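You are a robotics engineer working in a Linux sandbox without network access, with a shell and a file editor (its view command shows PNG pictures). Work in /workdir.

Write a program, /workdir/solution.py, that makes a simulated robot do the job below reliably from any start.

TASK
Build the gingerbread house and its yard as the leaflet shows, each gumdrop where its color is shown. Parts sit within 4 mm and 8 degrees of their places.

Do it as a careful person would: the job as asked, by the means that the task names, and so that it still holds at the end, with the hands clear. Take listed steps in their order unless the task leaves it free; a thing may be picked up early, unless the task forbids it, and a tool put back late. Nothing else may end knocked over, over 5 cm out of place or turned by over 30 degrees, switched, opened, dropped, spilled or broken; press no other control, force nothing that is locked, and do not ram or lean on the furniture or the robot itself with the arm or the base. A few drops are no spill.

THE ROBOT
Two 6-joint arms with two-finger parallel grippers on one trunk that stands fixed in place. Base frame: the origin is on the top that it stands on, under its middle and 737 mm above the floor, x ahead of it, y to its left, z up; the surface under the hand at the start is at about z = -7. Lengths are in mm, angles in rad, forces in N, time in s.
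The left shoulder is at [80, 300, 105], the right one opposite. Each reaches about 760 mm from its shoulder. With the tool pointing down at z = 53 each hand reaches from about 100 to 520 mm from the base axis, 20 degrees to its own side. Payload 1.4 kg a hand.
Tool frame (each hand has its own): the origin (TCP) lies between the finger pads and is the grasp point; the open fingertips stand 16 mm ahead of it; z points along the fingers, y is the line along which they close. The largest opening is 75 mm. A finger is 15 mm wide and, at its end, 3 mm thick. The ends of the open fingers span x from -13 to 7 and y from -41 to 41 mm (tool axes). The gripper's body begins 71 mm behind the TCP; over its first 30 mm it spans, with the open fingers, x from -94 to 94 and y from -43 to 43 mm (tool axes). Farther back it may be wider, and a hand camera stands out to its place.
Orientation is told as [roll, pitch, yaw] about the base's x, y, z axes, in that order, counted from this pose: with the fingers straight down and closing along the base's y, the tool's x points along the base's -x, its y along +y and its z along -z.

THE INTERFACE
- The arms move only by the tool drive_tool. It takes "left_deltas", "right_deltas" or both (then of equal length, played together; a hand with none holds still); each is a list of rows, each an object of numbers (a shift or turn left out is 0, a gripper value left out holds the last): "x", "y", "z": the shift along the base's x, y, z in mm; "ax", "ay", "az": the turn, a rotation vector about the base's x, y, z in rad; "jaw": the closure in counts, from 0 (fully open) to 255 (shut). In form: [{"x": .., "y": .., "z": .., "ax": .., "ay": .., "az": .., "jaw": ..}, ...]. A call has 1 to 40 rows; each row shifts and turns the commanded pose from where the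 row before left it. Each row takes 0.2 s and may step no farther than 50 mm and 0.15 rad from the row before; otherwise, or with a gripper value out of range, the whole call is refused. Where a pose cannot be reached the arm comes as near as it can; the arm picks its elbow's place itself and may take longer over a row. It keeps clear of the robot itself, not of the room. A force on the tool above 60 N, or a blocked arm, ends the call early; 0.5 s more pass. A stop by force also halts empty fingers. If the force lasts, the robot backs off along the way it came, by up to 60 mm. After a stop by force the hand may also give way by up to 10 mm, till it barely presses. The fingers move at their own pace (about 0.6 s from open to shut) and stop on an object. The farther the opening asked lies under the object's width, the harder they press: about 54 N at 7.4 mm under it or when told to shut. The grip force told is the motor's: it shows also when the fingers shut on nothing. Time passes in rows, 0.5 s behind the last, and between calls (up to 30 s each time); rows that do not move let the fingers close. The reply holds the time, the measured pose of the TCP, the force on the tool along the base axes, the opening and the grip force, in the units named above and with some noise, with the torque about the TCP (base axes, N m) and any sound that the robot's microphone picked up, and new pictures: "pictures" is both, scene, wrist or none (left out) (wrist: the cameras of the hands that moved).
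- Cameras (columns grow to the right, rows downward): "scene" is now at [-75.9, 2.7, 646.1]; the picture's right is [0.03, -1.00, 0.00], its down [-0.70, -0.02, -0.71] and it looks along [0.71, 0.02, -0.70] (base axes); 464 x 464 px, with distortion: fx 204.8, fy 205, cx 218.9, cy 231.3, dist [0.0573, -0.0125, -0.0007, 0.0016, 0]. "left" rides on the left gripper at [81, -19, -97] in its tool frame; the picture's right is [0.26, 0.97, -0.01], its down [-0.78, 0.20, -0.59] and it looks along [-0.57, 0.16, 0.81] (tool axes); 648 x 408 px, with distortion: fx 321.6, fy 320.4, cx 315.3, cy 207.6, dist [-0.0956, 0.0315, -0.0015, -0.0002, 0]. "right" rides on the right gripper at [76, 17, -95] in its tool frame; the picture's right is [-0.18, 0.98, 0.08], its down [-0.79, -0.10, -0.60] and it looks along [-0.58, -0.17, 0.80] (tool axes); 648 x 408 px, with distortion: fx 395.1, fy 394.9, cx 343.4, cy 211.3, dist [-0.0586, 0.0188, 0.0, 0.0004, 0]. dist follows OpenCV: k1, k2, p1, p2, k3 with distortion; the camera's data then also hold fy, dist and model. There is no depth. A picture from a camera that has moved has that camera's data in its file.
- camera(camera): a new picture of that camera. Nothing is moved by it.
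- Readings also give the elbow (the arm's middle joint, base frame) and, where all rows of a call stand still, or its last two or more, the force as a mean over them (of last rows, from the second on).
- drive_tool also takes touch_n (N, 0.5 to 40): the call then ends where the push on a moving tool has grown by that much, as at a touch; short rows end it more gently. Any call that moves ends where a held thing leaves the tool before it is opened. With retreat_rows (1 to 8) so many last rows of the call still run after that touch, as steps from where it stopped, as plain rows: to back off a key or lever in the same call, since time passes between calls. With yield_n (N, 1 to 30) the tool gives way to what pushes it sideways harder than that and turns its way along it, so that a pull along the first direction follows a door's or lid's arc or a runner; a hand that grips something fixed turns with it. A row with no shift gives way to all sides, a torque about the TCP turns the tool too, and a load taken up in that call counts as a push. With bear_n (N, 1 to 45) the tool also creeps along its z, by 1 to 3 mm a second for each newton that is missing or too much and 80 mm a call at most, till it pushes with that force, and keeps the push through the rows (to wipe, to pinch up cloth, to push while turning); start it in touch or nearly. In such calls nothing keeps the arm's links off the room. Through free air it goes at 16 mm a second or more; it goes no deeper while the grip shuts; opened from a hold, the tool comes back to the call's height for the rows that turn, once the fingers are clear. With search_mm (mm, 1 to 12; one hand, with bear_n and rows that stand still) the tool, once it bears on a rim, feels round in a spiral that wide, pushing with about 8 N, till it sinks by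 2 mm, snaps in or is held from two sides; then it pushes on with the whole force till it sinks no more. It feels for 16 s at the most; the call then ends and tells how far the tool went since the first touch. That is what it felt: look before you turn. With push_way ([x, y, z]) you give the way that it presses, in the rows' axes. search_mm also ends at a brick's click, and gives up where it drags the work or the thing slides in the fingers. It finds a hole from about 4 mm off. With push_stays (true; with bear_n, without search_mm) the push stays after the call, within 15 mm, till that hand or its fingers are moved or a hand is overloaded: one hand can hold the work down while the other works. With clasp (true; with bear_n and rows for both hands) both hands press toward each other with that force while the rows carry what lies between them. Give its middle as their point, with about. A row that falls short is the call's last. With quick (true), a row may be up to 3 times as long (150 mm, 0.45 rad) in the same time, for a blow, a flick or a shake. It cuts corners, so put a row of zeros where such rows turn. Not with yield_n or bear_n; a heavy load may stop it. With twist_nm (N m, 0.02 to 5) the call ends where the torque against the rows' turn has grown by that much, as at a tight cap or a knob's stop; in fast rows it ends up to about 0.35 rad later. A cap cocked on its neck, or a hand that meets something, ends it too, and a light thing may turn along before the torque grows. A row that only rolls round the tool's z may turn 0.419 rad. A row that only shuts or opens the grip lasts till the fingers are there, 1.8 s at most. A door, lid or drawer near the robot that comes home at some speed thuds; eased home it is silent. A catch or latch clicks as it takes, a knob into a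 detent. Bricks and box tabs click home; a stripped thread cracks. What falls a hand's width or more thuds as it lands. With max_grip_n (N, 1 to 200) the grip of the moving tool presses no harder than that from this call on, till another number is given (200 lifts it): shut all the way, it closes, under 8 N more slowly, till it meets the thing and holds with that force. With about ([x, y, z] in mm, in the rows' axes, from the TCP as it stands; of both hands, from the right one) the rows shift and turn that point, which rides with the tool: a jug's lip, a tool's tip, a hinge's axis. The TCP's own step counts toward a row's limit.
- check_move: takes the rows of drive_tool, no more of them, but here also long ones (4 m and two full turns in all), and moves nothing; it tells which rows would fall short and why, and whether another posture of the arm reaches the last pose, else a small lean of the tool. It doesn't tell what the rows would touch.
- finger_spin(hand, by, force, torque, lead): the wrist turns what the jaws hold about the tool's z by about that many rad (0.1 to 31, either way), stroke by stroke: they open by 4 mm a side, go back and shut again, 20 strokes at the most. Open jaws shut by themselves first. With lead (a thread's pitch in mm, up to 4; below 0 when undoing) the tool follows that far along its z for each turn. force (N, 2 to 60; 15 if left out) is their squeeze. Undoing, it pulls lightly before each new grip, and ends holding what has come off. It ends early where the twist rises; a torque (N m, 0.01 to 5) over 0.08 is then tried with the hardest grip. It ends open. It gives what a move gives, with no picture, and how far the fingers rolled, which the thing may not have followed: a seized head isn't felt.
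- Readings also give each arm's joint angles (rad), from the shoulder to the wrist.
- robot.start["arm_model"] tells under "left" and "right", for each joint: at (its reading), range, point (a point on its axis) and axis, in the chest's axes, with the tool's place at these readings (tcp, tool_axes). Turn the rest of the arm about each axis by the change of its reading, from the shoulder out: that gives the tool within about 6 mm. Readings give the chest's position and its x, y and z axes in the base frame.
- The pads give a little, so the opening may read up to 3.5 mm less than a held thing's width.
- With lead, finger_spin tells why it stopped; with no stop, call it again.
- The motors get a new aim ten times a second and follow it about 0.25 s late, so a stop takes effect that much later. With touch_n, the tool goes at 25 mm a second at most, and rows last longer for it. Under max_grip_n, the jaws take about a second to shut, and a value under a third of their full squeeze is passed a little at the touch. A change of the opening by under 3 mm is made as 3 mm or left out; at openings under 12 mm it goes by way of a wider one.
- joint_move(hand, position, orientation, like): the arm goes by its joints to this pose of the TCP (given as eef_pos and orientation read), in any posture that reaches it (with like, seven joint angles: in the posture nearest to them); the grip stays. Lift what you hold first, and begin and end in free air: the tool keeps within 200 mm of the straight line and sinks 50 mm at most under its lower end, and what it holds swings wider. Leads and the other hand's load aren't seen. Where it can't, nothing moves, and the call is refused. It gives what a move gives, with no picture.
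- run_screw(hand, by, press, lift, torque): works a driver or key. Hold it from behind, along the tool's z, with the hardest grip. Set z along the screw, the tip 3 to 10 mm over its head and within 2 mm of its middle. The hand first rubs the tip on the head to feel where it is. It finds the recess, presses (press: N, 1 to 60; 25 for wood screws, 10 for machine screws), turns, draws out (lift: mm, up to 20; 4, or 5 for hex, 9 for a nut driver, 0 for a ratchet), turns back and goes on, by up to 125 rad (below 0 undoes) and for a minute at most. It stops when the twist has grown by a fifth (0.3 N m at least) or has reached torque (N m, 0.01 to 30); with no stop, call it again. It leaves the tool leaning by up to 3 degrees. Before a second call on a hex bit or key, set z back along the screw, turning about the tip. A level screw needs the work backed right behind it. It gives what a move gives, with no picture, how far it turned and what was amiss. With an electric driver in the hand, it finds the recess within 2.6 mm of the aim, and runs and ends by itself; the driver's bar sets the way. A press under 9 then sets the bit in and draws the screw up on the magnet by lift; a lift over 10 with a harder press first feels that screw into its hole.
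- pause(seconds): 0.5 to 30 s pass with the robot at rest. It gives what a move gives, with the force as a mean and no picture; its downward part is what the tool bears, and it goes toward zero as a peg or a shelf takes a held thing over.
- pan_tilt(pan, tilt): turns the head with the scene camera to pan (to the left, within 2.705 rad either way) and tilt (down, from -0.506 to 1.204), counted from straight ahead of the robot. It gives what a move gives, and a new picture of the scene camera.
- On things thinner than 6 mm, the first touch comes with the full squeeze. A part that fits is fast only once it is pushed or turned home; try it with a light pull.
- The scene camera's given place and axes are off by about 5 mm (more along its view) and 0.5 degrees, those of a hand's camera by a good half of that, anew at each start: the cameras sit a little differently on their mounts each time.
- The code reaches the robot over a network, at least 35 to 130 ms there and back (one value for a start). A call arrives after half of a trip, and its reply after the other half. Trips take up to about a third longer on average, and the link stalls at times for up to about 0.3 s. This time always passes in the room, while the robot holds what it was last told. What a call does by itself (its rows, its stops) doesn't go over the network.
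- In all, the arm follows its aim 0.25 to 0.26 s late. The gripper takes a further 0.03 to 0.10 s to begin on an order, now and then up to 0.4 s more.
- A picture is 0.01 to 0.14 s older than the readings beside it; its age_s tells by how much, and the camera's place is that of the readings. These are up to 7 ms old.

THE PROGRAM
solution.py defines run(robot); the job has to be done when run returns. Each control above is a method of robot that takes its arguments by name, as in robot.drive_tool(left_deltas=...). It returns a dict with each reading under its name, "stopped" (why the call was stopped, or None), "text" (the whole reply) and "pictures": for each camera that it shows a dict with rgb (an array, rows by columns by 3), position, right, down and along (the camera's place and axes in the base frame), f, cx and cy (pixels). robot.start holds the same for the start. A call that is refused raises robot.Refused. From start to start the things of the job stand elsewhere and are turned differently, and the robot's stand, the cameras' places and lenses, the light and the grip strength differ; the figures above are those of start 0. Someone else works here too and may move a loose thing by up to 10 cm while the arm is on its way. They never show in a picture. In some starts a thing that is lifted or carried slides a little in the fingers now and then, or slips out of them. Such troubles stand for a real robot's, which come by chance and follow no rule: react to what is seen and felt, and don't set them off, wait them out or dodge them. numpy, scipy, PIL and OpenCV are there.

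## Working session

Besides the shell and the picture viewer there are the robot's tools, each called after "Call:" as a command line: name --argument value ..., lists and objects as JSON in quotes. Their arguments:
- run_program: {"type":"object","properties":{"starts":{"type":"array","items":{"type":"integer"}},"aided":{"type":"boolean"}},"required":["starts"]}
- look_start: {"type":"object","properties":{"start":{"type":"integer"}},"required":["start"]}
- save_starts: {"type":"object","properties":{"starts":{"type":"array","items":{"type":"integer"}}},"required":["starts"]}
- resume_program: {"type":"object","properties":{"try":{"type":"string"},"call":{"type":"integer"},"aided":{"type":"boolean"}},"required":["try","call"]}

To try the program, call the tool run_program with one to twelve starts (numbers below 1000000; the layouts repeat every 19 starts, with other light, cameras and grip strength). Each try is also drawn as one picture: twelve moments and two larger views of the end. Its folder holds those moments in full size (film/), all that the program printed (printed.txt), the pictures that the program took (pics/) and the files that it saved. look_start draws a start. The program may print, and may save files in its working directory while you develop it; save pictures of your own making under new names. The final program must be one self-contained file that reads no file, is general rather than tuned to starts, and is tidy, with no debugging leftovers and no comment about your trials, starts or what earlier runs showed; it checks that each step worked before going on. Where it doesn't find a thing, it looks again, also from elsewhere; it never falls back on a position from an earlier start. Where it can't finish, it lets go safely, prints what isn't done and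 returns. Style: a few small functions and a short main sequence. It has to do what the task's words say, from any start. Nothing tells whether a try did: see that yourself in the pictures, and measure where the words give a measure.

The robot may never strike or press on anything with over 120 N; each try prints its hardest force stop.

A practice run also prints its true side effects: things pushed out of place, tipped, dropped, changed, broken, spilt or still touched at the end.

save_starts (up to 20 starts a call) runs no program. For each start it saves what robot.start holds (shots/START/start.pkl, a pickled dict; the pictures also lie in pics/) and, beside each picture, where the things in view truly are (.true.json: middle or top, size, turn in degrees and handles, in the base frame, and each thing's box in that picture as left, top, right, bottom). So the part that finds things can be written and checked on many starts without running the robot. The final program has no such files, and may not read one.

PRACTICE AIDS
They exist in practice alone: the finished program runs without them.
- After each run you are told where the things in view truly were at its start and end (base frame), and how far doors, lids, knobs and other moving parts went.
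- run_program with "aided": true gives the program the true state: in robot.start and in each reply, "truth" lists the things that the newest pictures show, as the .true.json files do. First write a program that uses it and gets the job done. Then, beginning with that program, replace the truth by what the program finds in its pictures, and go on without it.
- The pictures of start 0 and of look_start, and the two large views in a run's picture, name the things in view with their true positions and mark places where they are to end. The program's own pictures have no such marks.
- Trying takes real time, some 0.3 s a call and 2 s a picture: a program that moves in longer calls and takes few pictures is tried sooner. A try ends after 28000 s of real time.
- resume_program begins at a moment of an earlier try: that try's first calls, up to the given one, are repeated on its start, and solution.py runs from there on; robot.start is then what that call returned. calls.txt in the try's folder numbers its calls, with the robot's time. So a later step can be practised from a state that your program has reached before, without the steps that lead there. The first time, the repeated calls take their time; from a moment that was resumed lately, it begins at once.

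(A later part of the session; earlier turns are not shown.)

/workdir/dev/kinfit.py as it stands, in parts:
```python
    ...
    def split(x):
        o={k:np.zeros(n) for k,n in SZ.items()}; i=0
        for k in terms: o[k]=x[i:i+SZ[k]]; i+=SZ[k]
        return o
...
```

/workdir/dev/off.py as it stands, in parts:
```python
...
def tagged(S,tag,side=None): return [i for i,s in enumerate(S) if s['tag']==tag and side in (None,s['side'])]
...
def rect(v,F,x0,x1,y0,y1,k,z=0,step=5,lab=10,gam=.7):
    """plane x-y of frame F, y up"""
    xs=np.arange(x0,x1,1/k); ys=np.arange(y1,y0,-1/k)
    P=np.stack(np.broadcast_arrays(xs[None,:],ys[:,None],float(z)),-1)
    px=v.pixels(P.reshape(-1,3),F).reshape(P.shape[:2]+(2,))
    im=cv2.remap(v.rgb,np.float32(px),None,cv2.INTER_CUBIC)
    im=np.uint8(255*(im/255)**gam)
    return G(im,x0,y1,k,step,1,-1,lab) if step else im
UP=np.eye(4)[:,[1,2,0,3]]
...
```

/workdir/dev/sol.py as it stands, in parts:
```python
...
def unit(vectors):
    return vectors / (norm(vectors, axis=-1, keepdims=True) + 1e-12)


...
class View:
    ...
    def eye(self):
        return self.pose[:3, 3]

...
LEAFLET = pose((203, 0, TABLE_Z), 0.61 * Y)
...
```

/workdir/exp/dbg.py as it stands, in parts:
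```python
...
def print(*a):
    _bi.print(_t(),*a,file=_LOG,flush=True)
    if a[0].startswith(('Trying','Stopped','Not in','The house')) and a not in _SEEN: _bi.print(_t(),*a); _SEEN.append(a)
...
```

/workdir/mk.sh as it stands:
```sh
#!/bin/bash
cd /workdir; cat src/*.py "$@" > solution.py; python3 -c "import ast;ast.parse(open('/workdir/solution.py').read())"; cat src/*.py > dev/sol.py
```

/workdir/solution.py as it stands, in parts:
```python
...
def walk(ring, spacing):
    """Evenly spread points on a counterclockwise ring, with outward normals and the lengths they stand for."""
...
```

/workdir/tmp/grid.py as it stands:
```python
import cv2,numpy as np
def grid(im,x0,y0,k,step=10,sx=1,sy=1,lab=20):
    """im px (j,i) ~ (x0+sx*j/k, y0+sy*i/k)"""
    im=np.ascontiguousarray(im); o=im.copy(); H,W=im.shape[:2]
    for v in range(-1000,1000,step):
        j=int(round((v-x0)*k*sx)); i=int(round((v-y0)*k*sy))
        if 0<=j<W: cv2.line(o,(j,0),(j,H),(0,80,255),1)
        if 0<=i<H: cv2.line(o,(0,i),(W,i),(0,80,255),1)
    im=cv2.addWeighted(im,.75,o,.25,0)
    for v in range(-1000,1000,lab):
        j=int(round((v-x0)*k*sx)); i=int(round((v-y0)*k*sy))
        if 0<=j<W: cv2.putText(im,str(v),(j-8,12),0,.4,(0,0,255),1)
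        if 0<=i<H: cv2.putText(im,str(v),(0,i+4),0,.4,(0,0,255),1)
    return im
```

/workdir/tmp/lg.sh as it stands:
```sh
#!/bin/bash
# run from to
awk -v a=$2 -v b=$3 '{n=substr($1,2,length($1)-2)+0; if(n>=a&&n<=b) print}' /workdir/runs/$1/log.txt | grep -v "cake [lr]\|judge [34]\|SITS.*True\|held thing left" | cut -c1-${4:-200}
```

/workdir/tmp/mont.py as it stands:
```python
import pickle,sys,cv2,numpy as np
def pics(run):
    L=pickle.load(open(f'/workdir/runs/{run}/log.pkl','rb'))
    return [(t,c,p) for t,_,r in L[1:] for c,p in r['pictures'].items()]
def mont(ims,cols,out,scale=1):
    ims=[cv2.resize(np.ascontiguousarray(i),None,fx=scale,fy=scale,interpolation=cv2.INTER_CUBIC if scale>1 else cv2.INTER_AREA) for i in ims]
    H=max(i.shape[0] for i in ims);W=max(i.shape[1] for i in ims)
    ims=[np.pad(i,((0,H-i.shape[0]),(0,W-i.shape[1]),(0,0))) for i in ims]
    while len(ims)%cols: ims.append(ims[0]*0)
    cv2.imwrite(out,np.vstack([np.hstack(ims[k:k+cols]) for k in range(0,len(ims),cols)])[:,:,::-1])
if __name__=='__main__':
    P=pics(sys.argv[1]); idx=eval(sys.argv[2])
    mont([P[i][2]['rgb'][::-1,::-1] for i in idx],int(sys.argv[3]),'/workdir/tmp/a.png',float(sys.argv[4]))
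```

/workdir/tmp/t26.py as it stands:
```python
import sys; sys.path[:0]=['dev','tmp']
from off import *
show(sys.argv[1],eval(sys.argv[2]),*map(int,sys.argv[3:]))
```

```bash
cd /workdir && ./mk.sh && python3 - <<'E'
import ast,collections
src=open('solution.py').read(); T=ast.parse(src)
load=collections.Counter(); store=collections.Counter(); al=collections.Counter(); as_=collections.Counter()
for n in ast.walk(T):
    if isinstance(n,ast.Name): (load if isinstance(n.ctx,ast.Load) else store)[n.id]+=1
    if isinstance(n,ast.Attribute): (al if isinstance(n.ctx,ast.Load) else as_)[n.attr]+=1
    if isinstance(n,(ast.FunctionDef,ast.ClassDef)): store[n.name]+=1
    if isinstance(n,ast.alias): store[n.asname or n.name]+=1
print([k for k in store if not load[k] and not al[k]],[k for k in as_ if not al[k]])
for f in ast.walk(T):
    if isinstance(f,ast.FunctionDef):
        used={n.id for n in ast.walk(f) if isinstance(n,ast.Name) and isinstance(n.ctx,ast.Load)}
        un=[a.arg for a in f.args.args if a.arg not in used and a.arg!='self']+[n.id for n in ast.walk(f) if isinstance(n,ast.Name) and n.id not in used and n.id!='_']
        if un: print(f.name,un)
print(max(map(len,src.split('\n'))),sum(len(l)>130 for l in src.split('\n')), sorted(((f.end_lineno-f.lineno,f.name) for f in ast.walk(T) if isinstance(f,ast.FunctionDef)))[-6:])
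E
cat src/30_cake.py | head -90; sed -n 16,70p src/35_kit.py; ./mk.sh exp/dbg.py
```

```text
['run', '_'] []
156 11 [(19, 'lower'), (19, 'put'), (20, 'build'), (21, 'refit_grip'), (24, 'take'), (39, 'plan_move')]
# ---------------------------------------------------------------- the cake board

ICING_HALF = (105.8, 125.0)
GABLE_X = (69.3, -11.65)
HOUSE_X = 28.83
RIDGE_AT = np.array([HOUSE_X, 0, 96.1])
TREE_AT, FENCE_AT, PUMPKIN_AT = (HOUSE_X, 100.2), (-88.7, 78.95), (-43.45, -78.9)
GUMDROPS_AT = grid((-48.25, -84.85), (19.25, -19.25))


def groove(x, y, half, count, stop):
    """Beads (x, y, z, radius, half height) of two rows with a stop at each end."""
    spots = np.r_[grid((-6.35, 6.35), np.linspace(-half, half, count)), grid((-2.9, 2.9), (-stop, stop))]
    return np.c_[spots + (x, y), np.tile((3.66, 3.0, 3.97), (len(spots), 1))]


def ring(x, y, radius, count):
    angles = np.arange(count) * 2 * np.pi / count
    return np.c_[x + radius * np.sin(angles), y - radius * np.cos(angles), np.tile((2.3, 2.6, 2.7), (count, 1))]


def bead_heights(beads, points, eye):
    """At what share of its height a bead is met on the way from each point to the eye; 0 if none is."""
    radii = beads[:, [3, 3, 4]]
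    start, way = (points[:, None] - beads[:, :3]) / radii, unit((eye - points)[:, None] / radii)
    along = -(start * way).sum(-1)
    inside = 0.98 - (start * start).sum(-1) + along * along
    heights = (along + np.sqrt(abs(inside))) * way[..., 2] * radii[:, 2] / (beads[:, 2] + beads[:, 4])
    return np.where(inside > 0, heights, 0).max(1).clip(0)


BEADS = ([groove(x, 0, 25.95, 12, 67.4) for x in GABLE_X] + [ring(*PUMPKIN_AT, 12.9, 17)]
         + [ring(x, y, 11.5, 15) for x, y in GUMDROPS_AT]
         + [groove(TREE_AT[0], side * TREE_AT[1], 6.9, 4, 14.35) for side in (1, -1)]
         + [groove(FENCE_AT[0], side * FENCE_AT[1], 21.2, 10, 35.65) for side in (1, -1)])


def bead_patches(eye):
    """For each group of beads: points on the icing, and how bright each looks from the eye."""
    for beads in BEADS:
        low, high = beads.min(0) - 12, beads.max(0) + 12
        points = grid(np.arange(low[0], high[0], 2), np.arange(low[1], high[1], 2), [0])
        gaps = norm(points[:, None, :2] - beads[:, :2], axis=2)
        points, gaps = points[gaps.min(1) < 12], gaps[gaps.min(1) < 12]
        shade = 1 - 0.7 * np.tanh(0.5 * np.exp(-gaps ** 2 / 50).sum(1))
        heights = bead_heights(beads, points, eye)
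        yield points, np.where(heights > 0, 0.25 + 0.7 * heights ** 2, shade)


def cake_contour(eye):
    """Points and tangents of the beads' outlines and of the icing's far edges."""
    found = []
    angles = np.arange(10)[:, None] * np.pi / 5
    for beads in BEADS:
        radii = beads[:, None, [3, 3, 4]]
        way = unit((eye - beads[:, None, :3]) / radii)
        across = unit(np.cross(way, (0.3, 0.1, 0)))
        rim = across * np.cos(angles) + np.cross(way, across) * np.sin(angles)
        edge = np.concatenate([beads[:, None, :3] + rim * radii, np.cross(way, rim) * radii], 2).reshape(-1, 6)
        found.append(edge[(edge[:, 2] > 0.7) & (bead_heights(beads, edge[:, :3], eye) == 0)])
    corners = np.pad(rectangle(0, 0, *ICING_HALF), ((0, 0), (0, 1)))
    for start, end in zip(corners, np.roll(corners, -1, 0)):
        if np.cross(end - start, eye - start)[2] > 0:
            found.append(table(np.linspace(start, end, 62)[1:-1], end - start))
    found = np.vstack(found)
    return found[:, :3], unit(found[:, 3:])


def find_cake(view):
    """The cake board's rough pose in the base frame: a rectangle that is bluer than the wood round it."""
    blueness = view.log[..., 2] - view.log[..., 0]
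    spots = grid(np.arange(-300, 301, 2), np.arange(-360, 361, 2), [0])
    best = (0, None)
    for yaw in np.radians(np.arange(-20, 21)):
        frame = pose((320, 0, 13), yaw * Z)
        top = sample(blueness, view.pixels(spots, frame)).reshape(301, 361)
        rises = [cv2.blur((np.roll(top, -2, axis) - np.roll(top, 2, axis)).clip(-0.3, 0.3), size)
                 for axis, size in enumerate([(121, 1), (1, 101)])]
        for scale in np.arange(0.94, 1.07, 0.015):
            halves = np.int32((np.add(ICING_HALF, 5) * scale / 2).round())
            score = sum(np.roll(rises[i], halves[i], i) - np.roll(rises[i], -halves[i], i) for i in (0, 1))
            if score.max() > best[0]:
                best = (score.max(), frame @ pose(spots[score.argmax()]))
    return best[1]




class Kind(Shape):
    """The shape of a part, with the stances in which it rests on a level top."""

    def __init__(self, name, tilts, *solids):
        super().__init__(*solids)
        self.name = name
        turns = turned(Y, np.radians(tilts)) @ pose(-self.middle)
        self.stances = pose(-carry(turns, self.edges[:, :3]).min(1) * Z) @ turns


def plate(name, half_outline, marks):
    """An upright piece of gingerbread that faces along x."""
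    return Kind(name, (0, 90), Slab([mirrored(half_outline)], 6, GINGER, np.eye(4)[:, [1, 2, 0, 3]], marks))


def window(x, y, half_x, half_y):
    panes = [rectangle(x + i * (half_x - 0.65), y + j * (half_y - 0.65), half_x / 2 - 1.1, half_y / 2 - 1.1)
             for i, j in grid((0.5, -0.5), (0.5, -0.5))]
    return [(PIPING, rectangle(x, y, half_x, half_y))] + [(WAFER, pane) for pane in panes]


GABLE = plate("gable", [(63.7, 0), (63.7, 59.5), (57.6, 64.4), (52.6, 58), (43.7, 66), (42.6, 64), (42.6, 31.8), (35.1, 31.8),
               (35.1, 71.2), (33.5, 75.8), (10.3, 96.1), (2.6, 96.1), (2.6, 104.5), (1.6, 106.7)],
              [(PIPING, rectangle(0, 27.9, 13.8, 20.1)), (RED, rectangle(0, 27.9, 12.1, 18.4)), *window(0, 68.55, 9, 8.75)]
              + [(PIPING, stroke((side * 12.1, 9.5), (-side * 12.1, 46.3), 1.1)) for side in (1, -1)]
              + [(PIPING, circle(side * (9.1 + 5.4 * i), 90.8 - 4.83 * i, 1.8)) for side in (1, -1) for i in range(5)])
WALL = plate("wall", [(35.5, 0), (36.7, 5), (36.7, 32), (44.3, 32), (44.3, 5), (45.5, 0), (57.8, 0), (57.8, 63.6)],
             window(16.95, 31.4, 10.05, 11.8) + window(-16.95, 31.4, 10.05, 11.8))
FENCE = plate("fence", [(31.8, 0), (31.8, 25), (27.3, 30.8), (22.65, 25), (22.65, 19.3), (18.3, 19.3), (18.3, 25), (13.65, 30.8),
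               (9, 25), (9, 19.3), (4.65, 19.3), (4.65, 25), (0.1, 30.8)],
              [(PIPING, rectangle(13.65 * i, 15.5, 1.2, 11.3)) for i in range(-2, 3)] + [(PIPING, rectangle(0, 13.8, 30.4, 0.9))])
TREE = plate("tree", [(10.6, 0), (10.6, 13.6), (21.2, 13.6), (11.3, 32.6), (16.3, 32.6), (7.5, 49.6), (11.2, 49.6), (0.1, 69)],
             [(GREEN, mirrored([(18.5, 14.6), (9, 32.6), (14, 33), (5.2, 49.6), (8.9, 50), (0, 65)]))]
             + [(PIPING, circle(x, y, 2.3)) for x, y in mirrored([(8.5, 20.2), (0, 24.4), (4.2, 38.3), (0, 54)])])
LATTICE = [(PIPING, stroke((x - 7.24, y - side * 6.25), (x + 7.24, y + side * 6.25), 1.3))
           for x, y, side in grid(np.arange(-3.5, 4) * 14.48, np.arange(-1.5, 2) * 12.5, (1, -1))]
ROOF = Kind("roof", [0], Slab([rectangle(0, 0, 59.4, 26.9)], 6, GINGER, pose(3 * Z), LATTICE, sides=[1]),
             Spun([(9.8, 5), (9.8, 18.3)], WHITE), Spun([(10.5, 10.5), (10.5, 13.8)], RED))
RIDGE = Kind("ridge", [0], Slab([rectangle(0, 0, 57.8, 10.5)] + [circle(x, 0, 4.3) for x in (-40.5, 0, 40.5)], 8.7, CHOCOLATE, pose(4.35 * Z)))
CHIMNEY = Kind("chimney", (0, 88, 180), Spun([(2.8, 0), (3.65, 2), (3.65, 11.2), (9.35, 11.2), (9.35, 39)], WAFER), Spun([(10.3, 38), (10.3, 41.3)], WHITE))
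CHIMNEY.skin[CHIMNEY.skin[:, 7] == WHITE, 6] *= 8  # Only its cap tells it from wood in the shade.
PUMPKIN = Kind("pumpkin", [0], Spun([(7, 0), (11.5, 3), (13.5, 7), (13.9, 10), (13.4, 14), (11, 18), (6, 20.5)], ORANGE),
                Spun([(2, 19), (2, 25.5)], GREEN))
GUMDROPS = {colour: Kind(name + " gumdrop", (0, 92), Spun([(8.2, 0), (8, 7), (7.5, 11), (6, 15.5), (3, 18)], colour))
            for colour, name in {RED: "red", YELLOW: "yellow", GREEN: "green", PURPLE: "purple"}.items()}
KIT = [ROOF, ROOF, GABLE, GABLE, WALL, WALL, RIDGE, TREE, TREE, FENCE, FENCE, PUMPKIN, *GUMDROPS.values(), CHIMNEY]
```

Call:
run_program --starts '[200,202,204,205,214,215]'

```text
start 200: the program ran to its end; ended at 1922 s after 1042 calls; force stops 0; side effects: none; picture: runs/052_start200/film.png
truly, at the start (base frame, mm): gingerbread gable middle [333.0, 244.0, 61.0], turned 90.0 degrees; gingerbread wall middle [217.0, 252.0, 39.0], turned 92.0 degrees; gingerbread fence middle [335.0, 387.0, 22.0], turned 90.0 degrees; gingerbread roof middle [234.0, -200.0, 24.0], turned 96.0 degrees; gingerbread gable middle [423.0, 258.0, 61.0], turned 92.0 degrees; gingerbread wall middle [286.0, 254.0, 39.0], turned 92.0 degrees; gingerbread fence middle [402.0, 397.0, 22.0], turned 105.0 degrees; gingerbread tree middle [301.0, 377.0, 42.0], turned 95.0 degrees; gingerbread roof middle [329.0, -212.0, 24.0], turned 99.0 degrees; chocolate ridge middle [415.0, -205.0, 19.0], turned -95.0 degrees; wafer chimney middle [342.0, -396.0, 27.0], turned -5.0 degrees; red gumdrop middle [233.0, -366.0, 16.0], turned -127.0 degrees; yellow gumdrop middle [143.0, -200.0, 2.0], turned -84.0 degrees; purple gumdrop middle [460.0, -324.0, 16.0], turned -60.0 degrees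; marzipan pumpkin middle [444.0, -356.0, 19.0], turned 158.0 degrees; pastry work board middle [322.0, 19.0, 7.0], turned -88.0 degrees
truly, at the end (base frame, mm): gingerbread gable middle [358.0, 19.0, 69.0], turned 92.0 degrees; gingerbread wall middle [315.0, 58.0, 47.0], turned -179.0 degrees; gingerbread fence middle [194.0, 97.0, 30.0], turned -88.0 degrees; gingerbread tree middle [319.0, -83.0, 50.0], turned -89.0 degrees; gingerbread roof middle [317.0, -22.0, 99.0], turned 2.0 degrees; gingerbread gable middle [275.0, 17.0, 69.0], turned 92.0 degrees; gingerbread wall middle [317.0, -22.0, 47.0], turned -179.0 degrees; gingerbread fence middle [198.0, -66.0, 30.0], turned -89.0 degrees; gingerbread tree middle [314.0, 121.0, 50.0], turned -89.0 degrees; gingerbread roof middle [317.0, 58.0, 99.0], turned -178.0 degrees; chocolate ridge middle [318.0, 19.0, 117.0], turned -179.0 degrees; wafer chimney middle [318.0, 19.0, 131.0], turned 57.0 degrees; red gumdrop middle [238.0, 36.0, 23.0], turned -72.0 degrees; green gumdrop middle [238.0, -4.0, 23.0], turned 156.0 degrees; yellow gumdrop middle [200.0, 36.0, 23.0], turned 29.0 degrees; purple gumdrop middle [201.0, -4.0, 23.0], turned -162.0 degrees
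[1042] The house and its yard are built.

start 202: the program ran to its end; ended at 1938 s after 1011 calls; force stops 0; side effects: none; picture: runs/052_start202/film.png
truly, at the start (base frame, mm): gingerbread gable middle [351.0, 242.0, 63.0], turned 86.0 degrees; gingerbread wall middle [218.0, 250.0, 41.0], turned 86.0 degrees; gingerbread fence middle [337.0, 382.0, 25.0], turned 73.0 degrees; gingerbread roof middle [184.0, -206.0, 27.0], turned 68.0 degrees; gingerbread gable middle [406.0, 249.0, 63.0], turned 86.0 degrees; gingerbread wall middle [309.0, 242.0, 41.0], turned 87.0 degrees; gingerbread fence middle [446.0, 371.0, 25.0], turned 95.0 degrees; gingerbread tree middle [293.0, 379.0, 44.0], turned 86.0 degrees; gingerbread roof middle [279.0, -220.0, 27.0], turned 85.0 degrees; chocolate ridge middle [367.0, -229.0, 23.0], turned -95.0 degrees; wafer chimney middle [400.0, -290.0, 30.0], turned 92.0 degrees; red gumdrop middle [286.0, -373.0, 19.0], turned -72.0 degrees; green gumdrop middle [448.0, -311.0, 7.0], turned -26.0 degrees; purple gumdrop middle [404.0, -152.0, 19.0], turned 6.0 degrees; pastry work board middle [298.0, 16.0, 10.0], turned -94.0 degrees; iced cake board middle [265.0, 18.0, 17.0], turned -94.0 degrees
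truly, at the end (base frame, mm): gingerbread gable middle [333.0, 13.0, 70.0], turned 86.0 degrees; gingerbread wall middle [296.0, 54.0, 49.0], turned 176.0 degrees; gingerbread fence middle [183.0, 101.0, 33.0], turned -94.0 degrees; gingerbread tree middle [287.0, -83.0, 52.0], turned 86.0 degrees; gingerbread roof middle [292.0, -23.0, 99.0], turned 176.0 degrees; gingerbread gable middle [254.0, 19.0, 70.0], turned 86.0 degrees; gingerbread wall middle [291.0, -22.0, 49.0], turned 176.0 degrees; gingerbread fence middle [173.0, -54.0, 33.0], turned 86.0 degrees; gingerbread tree middle [301.0, 115.0, 52.0], turned -94.0 degrees; gingerbread roof middle [298.0, 55.0, 99.0], turned 176.0 degrees; chocolate ridge middle [294.0, 17.0, 117.0], turned 176.0 degrees; wafer chimney middle [294.0, 17.0, 130.0], turned 139.0 degrees; red gumdrop middle [219.0, 40.0, 26.0], turned -7.0 degrees; green gumdrop middle [217.0, 2.0, 26.0], turned -61.0 degrees; yellow gumdrop middle [182.0, 42.0, 26.0], turned 26.0 degrees; purple gumdrop middle [180.0, 5.0, 26.0], turned -129.0 degrees
[678] Trying again: the right hand doesn't get to its place.
[1011] The house and its yard are built.

start 204: the program ran to its end; ended at 2007 s after 1084 calls; force stops 0; side effects: none; picture: runs/052_start204/film.png
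truly, at the start (base frame, mm): gingerbread gable middle [385.0, 214.0, 58.0], turned 83.0 degrees; gingerbread wall middle [280.0, 217.0, 36.0], turned 85.0 degrees; gingerbread fence middle [390.0, 345.0, 20.0], turned 66.0 degrees; gingerbread tree middle [299.0, 342.0, 39.0], turned -103.0 degrees; gingerbread roof middle [217.0, -257.0, 22.0], turned 96.0 degrees; gingerbread gable middle [468.0, 196.0, 58.0], turned 84.0 degrees; gingerbread wall middle [317.0, 204.0, 36.0], turned 88.0 degrees; gingerbread fence middle [502.0, 318.0, 20.0], turned 98.0 degrees; gingerbread tree middle [330.0, 337.0, 39.0], turned 97.0 degrees; gingerbread roof middle [307.0, -238.0, 22.0], turned 102.0 degrees; chocolate ridge middle [395.0, -258.0, 17.0], turned -96.0 degrees; green gumdrop middle [442.0, -123.0, 13.0], turned -112.0 degrees; yellow gumdrop middle [425.0, -417.0, 13.0], turned 21.0 degrees; purple gumdrop middle [372.0, -466.0, 2.0], turned 24.0 degrees; marzipan pumpkin middle [436.0, -158.0, 17.0], turned 11.0 degrees; pastry work board middle [340.0, -24.0, 5.0], turned -96.0 degrees
truly, at the end (base frame, mm): gingerbread gable middle [375.0, -28.0, 66.0], turned 85.0 degrees; gingerbread wall middle [338.0, 15.0, 44.0], turned 174.0 degrees; gingerbread fence middle [225.0, 66.0, 27.0], turned -96.0 degrees; gingerbread tree middle [326.0, -123.0, 47.0], turned 85.0 degrees; gingerbread roof middle [332.0, -64.0, 95.0], turned -6.0 degrees; gingerbread gable middle [294.0, -20.0, 66.0], turned 85.0 degrees; gingerbread wall middle [331.0, -62.0, 44.0], turned 174.0 degrees; gingerbread fence middle [211.0, -92.0, 27.0], turned -95.0 degrees; gingerbread tree middle [345.0, 75.0, 47.0], turned -95.0 degrees; gingerbread roof middle [340.0, 15.0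, 95.0], turned 174.0 degrees; chocolate ridge middle [336.0, -24.0, 113.0], turned 175.0 degrees; wafer chimney middle [335.0, -23.0, 127.0], turned 177.0 degrees; red gumdrop middle [260.0, 3.0, 21.0], turned -41.0 degrees; green gumdrop middle [256.0, -35.0, 21.0], turned 127.0 degrees; yellow gumdrop middle [223.0, 7.0, 21.0], turned 55.0 degrees; purple gumdrop middle [220.0, -32.0, 21.0], turned -162.0 degrees
[1084] The house and its yard are built.

start 205: the program ran to its end; ended at 2447 s after 1315 calls; force stops 0; side effects: none; picture: runs/052_start205/film.png
truly, at the start (base frame, mm): gingerbread gable middle [342.0, 237.0, 60.0], turned 92.0 degrees; gingerbread wall middle [226.0, 221.0, 38.0], turned 91.0 degrees; gingerbread fence middle [382.0, 339.0, 22.0], turned 84.0 degrees; gingerbread tree middle [210.0, 371.0, 41.0], turned 93.0 degrees; gingerbread roof middle [248.0, -241.0, 24.0], turned 79.0 degrees; gingerbread gable middle [403.0, 222.0, 60.0], turned 86.0 degrees; gingerbread wall middle [293.0, 221.0, 38.0], turned 91.0 degrees; gingerbread fence middle [406.0, 359.0, 22.0], turned 84.0 degrees; gingerbread tree middle [307.0, 354.0, 41.0], turned 82.0 degrees; gingerbread roof middle [337.0, -231.0, 24.0], turned 90.0 degrees; chocolate ridge middle [414.0, -243.0, 19.0], turned 100.0 degrees; wafer chimney middle [459.0, -180.0, 27.0], turned -161.0 degrees; green gumdrop middle [176.0, -255.0, 15.0], turned -75.0 degrees; purple gumdrop middle [364.0, -453.0, 4.0], turned 156.0 degrees; marzipan pumpkin middle [435.0, -401.0, 19.0], turned 143.0 degrees; pastry work board middle [324.0, -11.0, 7.0], turned -89.0 degrees
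truly, at the end (base frame, mm): gingerbread gable middle [279.0, -11.0, 68.0], turned 91.0 degrees; gingerbread wall middle [319.0, 28.0, 46.0], turned -179.0 degrees; gingerbread fence middle [201.0, 68.0, 29.0], turned -90.0 degrees; gingerbread tree middle [320.0, -112.0, 49.0], turned -90.0 degrees; gingerbread roof middle [322.0, -50.0, 97.0], turned 1.0 degrees; gingerbread gable middle [361.0, -10.0, 68.0], turned 91.0 degrees; gingerbread wall middle [320.0, -50.0, 46.0], turned -179.0 degrees; gingerbread fence middle [202.0, -91.0, 29.0], turned -89.0 degrees; gingerbread tree middle [319.0, 90.0, 49.0], turned -90.0 degrees; gingerbread roof middle [320.0, 29.0, 97.0], turned -179.0 degrees; chocolate ridge middle [320.0, -10.0, 115.0], turned 0.0 degrees; wafer chimney middle [320.0, -10.0, 129.0], turned -133.0 degrees; red gumdrop middle [242.0, 8.0, 23.0], turned 59.0 degrees; green gumdrop middle [242.0, -30.0, 23.0], turned 141.0 degrees; yellow gumdrop middle [205.0, 7.0, 23.0], turned -112.0 degrees; purple gumdrop middle [206.0, -32.0, 23.0], turned 39.0 degrees
[905] Trying again: the red gumdrop isn't where it was.
[1315] The house and its yard are built.

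start 214: the program ran to its end; ended at 1914 s after 1057 calls; force stops 0; side effects: none; picture: runs/052_start214/film.png
truly, at the start (base frame, mm): gingerbread gable middle [410.0, 200.0, 62.0], turned 93.0 degrees; gingerbread wall middle [279.0, 193.0, 41.0], turned 93.0 degrees; gingerbread fence middle [401.0, 345.0, 25.0], turned 95.0 degrees; gingerbread tree middle [293.0, 324.0, 44.0], turned -99.0 degrees; gingerbread roof middle [303.0, -260.0, 27.0], turned -85.0 degrees; gingerbread gable middle [462.0, 199.0, 62.0], turned 96.0 degrees; gingerbread wall middle [345.0, 196.0, 41.0], turned 93.0 degrees; gingerbread fence middle [453.0, 332.0, 25.0], turned 98.0 degrees; gingerbread tree middle [337.0, 327.0, 44.0], turned 93.0 degrees; gingerbread roof middle [380.0, -262.0, 27.0], turned 98.0 degrees; chocolate ridge middle [478.0, -243.0, 23.0], turned 87.0 degrees; wafer chimney middle [511.0, -288.0, 30.0], turned -120.0 degrees; green gumdrop middle [307.0, -461.0, 6.0], turned 15.0 degrees; yellow gumdrop middle [541.0, -103.0, 19.0], turned 178.0 degrees; purple gumdrop middle [501.0, -169.0, 19.0], turned -57.0 degrees; marzipan pumpkin middle [439.0, -344.0, 23.0], turned -20.0 degrees
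truly, at the end (base frame, mm): gingerbread gable middle [419.0, -24.0, 69.0], turned 93.0 degrees; gingerbread wall middle [377.0, 11.0, 48.0], turned -177.0 degrees; gingerbread fence middle [262.0, 43.0, 33.0], turned 93.0 degrees; gingerbread tree middle [385.0, -123.0, 51.0], turned -87.0 degrees; gingerbread roof middle [384.0, -64.0, 98.0], turned -177.0 degrees; gingerbread gable middle [341.0, -28.0, 69.0], turned 93.0 degrees; gingerbread wall middle [382.0, -64.0, 48.0], turned -177.0 degrees; gingerbread fence middle [270.0, -109.0, 33.0], turned 93.0 degrees; gingerbread tree middle [375.0, 70.0, 51.0], turned -87.0 degrees; gingerbread roof middle [379.0, 12.0, 98.0], turned -177.0 degrees; chocolate ridge middle [380.0, -26.0, 115.0], turned 3.0 degrees; wafer chimney middle [381.0, -25.0, 128.0], turned -71.0 degrees; red gumdrop middle [305.0, -11.0, 26.0], turned -61.0 degrees; green gumdrop middle [306.0, -49.0, 26.0], turned 161.0 degrees; yellow gumdrop middle [269.0, -13.0, 26.0], turned -115.0 degrees; purple gumdrop middle [272.0, -51.0, 26.0], turned -59.0 degrees
[1057] The house and its yard are built.

start 215: the program ran to its end; ended at 1948 s after 1059 calls; force stops 0; side effects: none; picture: runs/052_start215/film.png
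truly, at the start (base frame, mm): gingerbread gable middle [333.0, 216.0, 56.0], turned 90.0 degrees; gingerbread wall middle [214.0, 206.0, 34.0], turned -88.0 degrees; gingerbread fence middle [328.0, 342.0, 18.0], turned 89.0 degrees; gingerbread tree middle [213.0, 340.0, 37.0], turned 91.0 degrees; gingerbread roof middle [234.0, -250.0, 20.0], turned 98.0 degrees; gingerbread gable middle [433.0, 201.0, 56.0], turned 96.0 degrees; gingerbread wall middle [281.0, 207.0, 34.0], turned 91.0 degrees; gingerbread fence middle [414.0, 342.0, 18.0], turned 88.0 degrees; gingerbread tree middle [294.0, 328.0, 37.0], turned 99.0 degrees; gingerbread roof middle [319.0, -236.0, 20.0], turned 98.0 degrees; chocolate ridge middle [384.0, -253.0, 15.0], turned 87.0 degrees; wafer chimney middle [175.0, -246.0, 23.0], turned -81.0 degrees; red gumdrop middle [492.0, -387.0, -1.0], turned -114.0 degrees; yellow gumdrop middle [453.0, -165.0, 12.0], turned 102.0 degrees; purple gumdrop middle [425.0, -249.0, 12.0], turned 40.0 degrees; marzipan pumpkin middle [164.0, -460.0, 4.0], turned 146.0 degrees
truly, at the end (base frame, mm): gingerbread gable middle [267.0, -22.0, 63.0], turned 91.0 degrees; gingerbread wall middle [306.0, 16.0, 42.0], turned 1.0 degrees; gingerbread fence middle [190.0, 55.0, 25.0], turned -89.0 degrees; gingerbread tree middle [308.0, -122.0, 45.0], turned -90.0 degrees; gingerbread roof middle [308.0, -61.0, 92.0], turned 0.0 degrees; gingerbread gable middle [348.0, -22.0, 63.0], turned 91.0 degrees; gingerbread wall middle [308.0, -61.0, 42.0], turned 1.0 degrees; gingerbread fence middle [191.0, -103.0, 25.0], turned -89.0 degrees; gingerbread tree middle [307.0, 76.0, 45.0], turned 91.0 degrees; gingerbread roof middle [308.0, 17.0, 92.0], turned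 -180.0 degrees; chocolate ridge middle [306.0, -22.0, 110.0], turned 0.0 degrees; wafer chimney middle [306.0, -21.0, 124.0], turned -97.0 degrees; red gumdrop middle [230.0, -5.0, 19.0], turned -15.0 degrees; green gumdrop middle [230.0, -42.0, 19.0], turned 23.0 degrees; yellow gumdrop middle [195.0, -4.0, 19.0], turned -86.0 degrees; purple gumdrop middle [194.0, -43.0, 19.0], turned -135.0 degrees
[1059] The house and its yard are built.
```

```bash
cd /workdir; ls runs/052_start200/film | head -20 | tr '\n' ' '; ls runs/052_start200/pics | tail -4; ls runs/052_start200/pics | wc -l; tail -5 runs/052_start200/calls.txt; df -h . | tail -1; cat > tmp/t66.py <<'E'
import sys; sys.path[:0]=['dev','tmp']
from off import *
rows=[]
for run in sys.argv[1:]:
    B,S,V=load(run)
    v=V(tagged(S,'leaflet')[-1]); a=rect(v,LEAFLET@UP@np.diag([-1,1,1,1]),0,190,0,120,2,step=0)
    out=[]
    for i in tagged(S,'check')[-4::2]:
        v=V(i); eye=v.eye; f=unit(np.array([-20,0,35])-eye); r=unit(np.cross(f,Z)); F=np.eye(4); F[:3,0]=r; F[:3,1]=np.cross(r,f); F[:3,3]=(-20,0,35)
        out.append(rect(v,F,-150,150,-100,100,1.2,step=0)[:240])
    rows.append(np.hstack([a]+out))
cv2.imwrite('tmp/a.png',np.vstack(rows)[...,::-1])
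E
OMP_NUM_THREADS=1 python3 tmp/t66.py 052_start{200,202,204,205,214,215}
```

```text
00_0s.png 01_54s.png 02_121s.png 03_180s.png 04_299s.png 05_420s.png 06_649s.png 07_910s.png 08_1121s.png 09_1316s.png 10_1640s.png 11_1922s.png 995_left.json
995_left.png
999_left.json
999_left.png
476
1038 1912.8 s drive_tool
1039 1912.9 s camera
1040 1916.0 s drive_tool
1041 1916.0 s camera
1042 1922.3 s drive_tool
/dev/vda        252G   25G   57G  31% /
```

View /workdir/tmp/a.png

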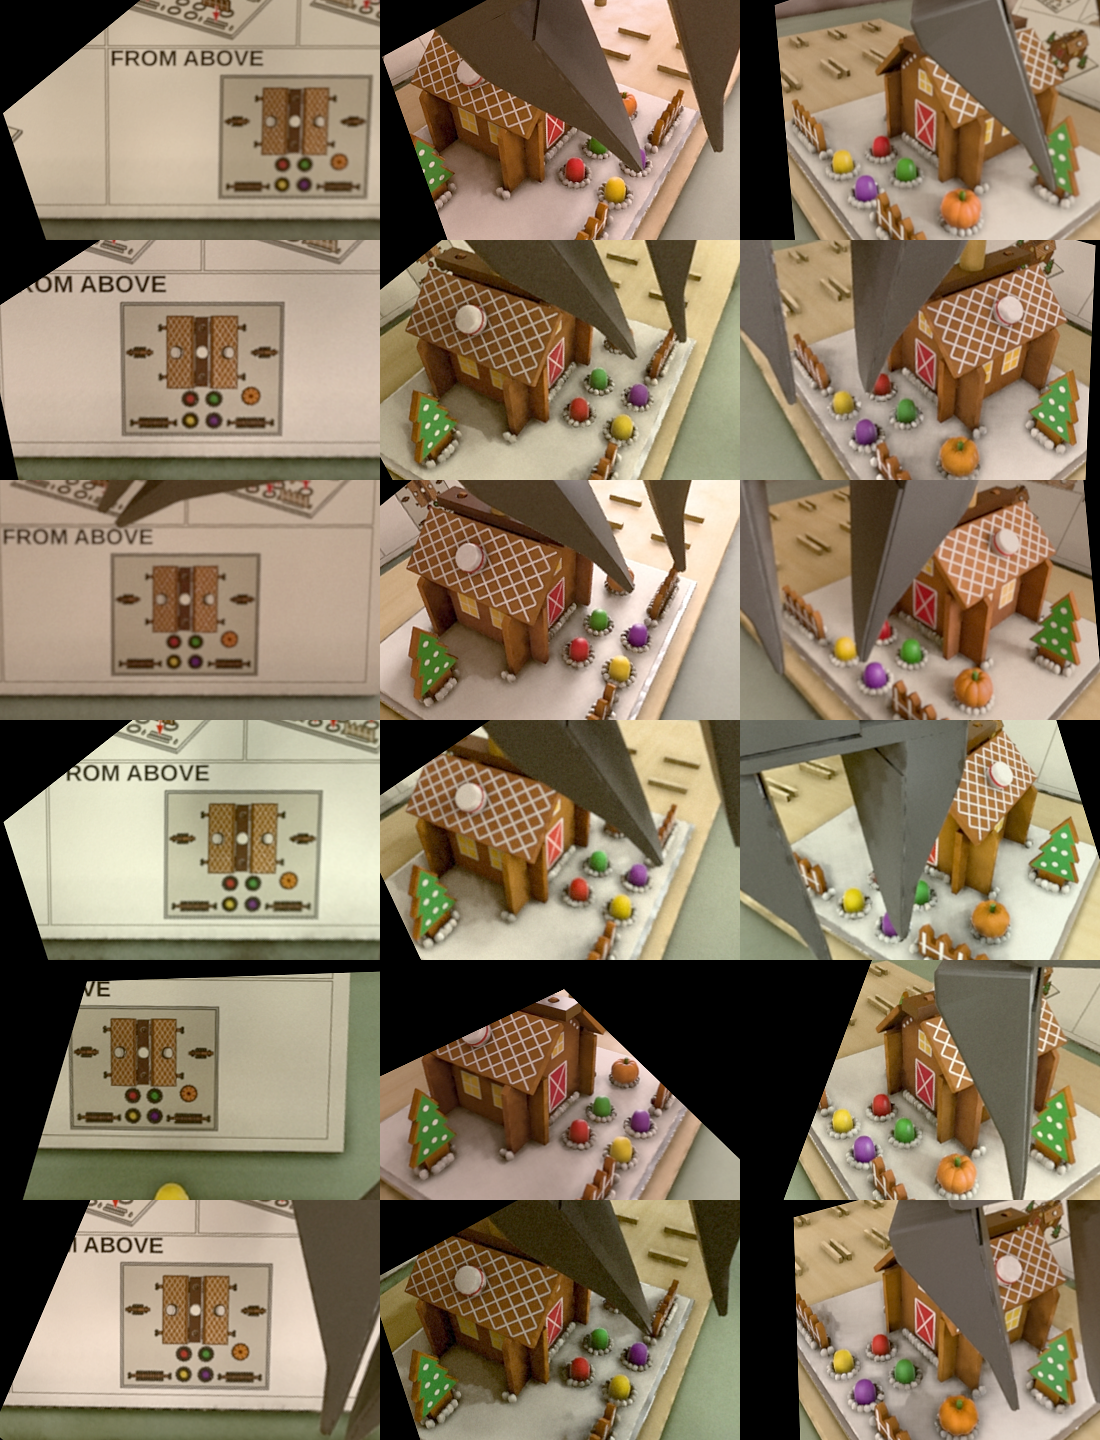

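```bash
cd /workdir && tmp/lg.sh 052_start202 640 740 240; echo; tmp/lg.sh 052_start205 0 1400 130 | grep "PLAN\|Try\|FOUND" | cut -c1-110; for s in 200 202 204 205 214 215; do grep "SITS" runs/052_start$s/log.txt | tail -17 | python3 -c "
import sys,re,numpy as np
L=[(re.search(r'SITS (.*) (True|False)',l).group(1),np.linalg.norm([float(x) for x in re.findall(r'\[([^\]]*)\]',l)[1].split()]),float(l.split()[-3]),abs(float(l.split()[-1]))) for l in sys.stdin]
print(max(L,key=lambda x:x[1])[:2],max(L,key=lambda x:x[2])[::2],max([x for x in L if x[0] in('gable','wall','roof','ridge','fence','tree')],key=lambda x:x[3])[::3])"; done
```

```text
[643]    held 2 (-0.1 1.4 0.7 | 0.4 -0.0 -0.0) q0.50 m0.54
[650]    held 2 (0.1 0.0 -0.7 | -0.1 -0.0 -0.0) q0.50 m0.56
[657]    lower -0.5,-0.2,6.2/1 0.8,-0.1,4.2/1 -0.1,0.6,3.0/-1 0.1,0.4,0.7/0
[661]    judge 2 (2.9 1.8 -2.0 | 1.4 -2.3 1.2) q0.47 m0.55
[668] INSPECT pumpkin [-108.4 -345.9    6.4] moved 0.7 tilt 0 q0.43 m0.58
[668]   PLAN right cost 7.8 to [-43.5 -78.9   0. ] hold [ 3.8  3.5 24.5] tilts 15 15
[675]    judge 1 (-0.4 -0.1 -0.0 | 0.0 -0.0 -0.0) q0.43 m0.58
[676]   STOP right None ["right hand out of reach, approached as far as the arm can: row 1 (row 1: the arm would meet the robot's body; short by 5.0 mm and 0.0 rad)"]
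[678] Trying again: the right hand doesn't get to its place.
[696] INSPECT pumpkin [-108.  -345.2    6.9] moved 1.2 tilt 4 q0.46 m0.60
[696]   PLAN right cost 6.9 to [-43.5 -78.9   0. ] hold [ 8.2 -0.  22.9] tilts 24 20
[703]    judge 1 (-0.8 0.6 -0.0 | -0.0 -0.0 0.0) q0.41 m0.53
[715]    grip True w27.7 29.3/0.1 28.3/0.1 27.4/0.0 26.8/2.9
[722]    held 2 (0.3 0.8 -0.6 | -0.1 -0.2 -0.1) q0.44 m0.41
[726]    held 2 (0.1 0.0 0.4 | -0.0 -0.1 -0.0) q0.46 m0.38
[733]    lower 0.4,0.8,4.0/1 0.1,0.5,0.6/0 -0.4,0.5,0.2/1
[737]    judge 2 (0.3 0.3 -0.6 | 0.5 0.1 0.0) q0.42 m0.31

[91] FOUND 17 pictures 36 chimney [ 165.  -168.9   12. ]
[101]   PLAN left cost 0.4 to [69.3  0.   0. ] hold [-0.   4.5 91.7] tilts 20 20
[149]   PLAN left cost 0.3 to [-11.7   0.    0. ] hold [-0.   3.8 92.4] tilts 10 10
[191]   PLAN left cost 1.2 to [ 28.8 -38.9   0. ] hold [-0.  -4.5 59.7] tilts 20 20
[258]   PLAN left cost 1.1 to [28.8 38.9  0. ] hold [-0.   3.5 64.5] tilts 10 10
[314]   PLAN left cost 1.4 to [28.8 32.6 76. ] hold [ 4.8  4.8 24.9] tilts 40 29
[362]   PLAN right cost 0.8 to [ 28.8 -32.6  76. ] hold [ 1.3 -0.8 25. ] tilts 0 42
[410]   PLAN right cost 2.3 to [28.8  0.  96.1] hold [ 2.3 -0.  19.5] tilts 20 20
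[457]   PLAN right cost 0.3 to [28.8  0.  93.6] hold [ 3.9  2.3 33.7] tilts 20 20
[513]   PLAN left cost 0.6 to [-88.7  79.    0. ] hold [-0.   1.5 32. ] tilts 0 0
[565]   PLAN left cost 0.7 to [-88.7 -79.    0. ] hold [-0.  -3.6 31.6] tilts 10 10
[625]   PLAN left cost 0.2 to [ 28.8 100.2   0. ] hold [-0.  -4.5 45.7] tilts 20 20
[672]   PLAN left cost 0.4 to [-161.8   36.3  -20. ] hold [-0. -3. 47.] tilts 0 0
[717]   PLAN right cost 0.8 to [  28.8 -100.2    0. ] hold [-0.   5.5 53.9] tilts 40 40
[765]   PLAN right cost 1.2 to [-43.5 -78.9   0. ] hold [ 0.8 -0.5 24.5] tilts 10 10
[834]   PLAN right cost 1.6 to [144.1  46.4  -4. ] hold [-13.7   0.   13.4] tilts 22 41
[898]   PLAN left cost 2.0 to [-48.2  19.2   0. ] hold [-0.3  1.1 24.9] tilts 28 30
[905] Trying again: the red gumdrop isn't where it was.
[928]   PLAN right cost 2.8 to [-48.2  19.2   0. ] hold [ 0.8 -0.5 24. ] tilts 10 10
[936] Trying again: the red gumdrop isn't where it was.
[954]   PLAN left cost 2.8 to [-48.2  19.2   0. ] hold [ 3.5 -2.  24.4] tilts 10 10
[1017]   PLAN right cost 1.8 to [-48.2 -19.2   0. ] hold [ 1.3  0.7 24.9] tilts 20 20
[1073]   PLAN right cost 1.6 to [ 145.1 -147.5    0.2] hold [-13.5   3.6  11.5] tilts 15 2
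[1125]   PLAN right cost 1.5 to [147.9 -77.3  -4. ] hold [-11.4   0.   18.3] tilts 32 33
[1198]   PLAN right cost 1.2 to [-84.8  19.2   0. ] hold [-1.1  1.1 24. ] tilts 0 0
[1244]   PLAN right cost 1.2 to [-84.8 -19.2   0. ] hold [-1.5  0.  24. ] tilts 0 0
('tree', np.float64(1.676305461424021)) ('fence', 2.5) ('tree', 4.5)
('red gumdrop', np.float64(2.039607805437114)) ('tree', 1.8) ('tree', 3.3)
('green gumdrop', np.float64(2.090454496036687)) ('fence', 2.3) ('tree', 0.9)
('tree', np.float64(2.2226110770892866)) ('fence', 2.4) ('tree', 2.9)
('tree', np.float64(1.7349351572897471)) ('tree', 1.7) ('tree', 3.6)
('red gumdrop', np.float64(1.7378147196982767)) ('tree', 1.9) ('tree', 3.2)
```

```bash
cd /workdir && tmp/lg.sh 052_start205 890 975 160; OMP_NUM_THREADS=1 python3 tmp/t26.py 052_start205 "[905,936,961,962,963]" 1 0 2
```

```text
[891]    grip False w15.6 18.3/0.0 17.2/0.2 16.2/0.1 15.1/0.0 14.3/0.0 13.2/0.0 12.2/0.0 11.1/0.0
[898] INSPECT red gumdrop [143.2  44.1   2.4] moved 6.9 tilt 4 q0.41 m0.52
[898]   PLAN left cost 2.0 to [-48.2  19.2   0. ] hold [-0.3  1.1 24.9] tilts 28 30
[905]    judge 1 (0.0 0.0 0.0 | 0.0 -0.0 -0.0) q0.03 m-0.77
[905] Trying again: the red gumdrop isn't where it was.
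[925] INSPECT red gumdrop [163.   -7.    7.1] moved 55.0 tilt 12 q0.43 m0.18
[928] INSPECT red gumdrop [166.7  -2.5  -3. ] moved 11.7 tilt 0 q0.61 m0.68
[928]   PLAN right cost 2.8 to [-48.2  19.2   0. ] hold [ 0.8 -0.5 24. ] tilts 10 10
[936]    judge 1 (0.2 -0.1 0.0 | 0.0 0.0 0.0) q0.21 m-0.12
[936] Trying again: the red gumdrop isn't where it was.
[954] INSPECT red gumdrop [164.   -3.6   0.4] moved 4.4 tilt 0 q0.53 m0.61
[954]   PLAN left cost 2.8 to [-48.2  19.2   0. ] hold [ 3.5 -2.  24.4] tilts 10 10
[966]    judge 1 (0.7 -0.7 -0.0 | -0.0 -0.0 -0.0) q0.31 m0.57
```

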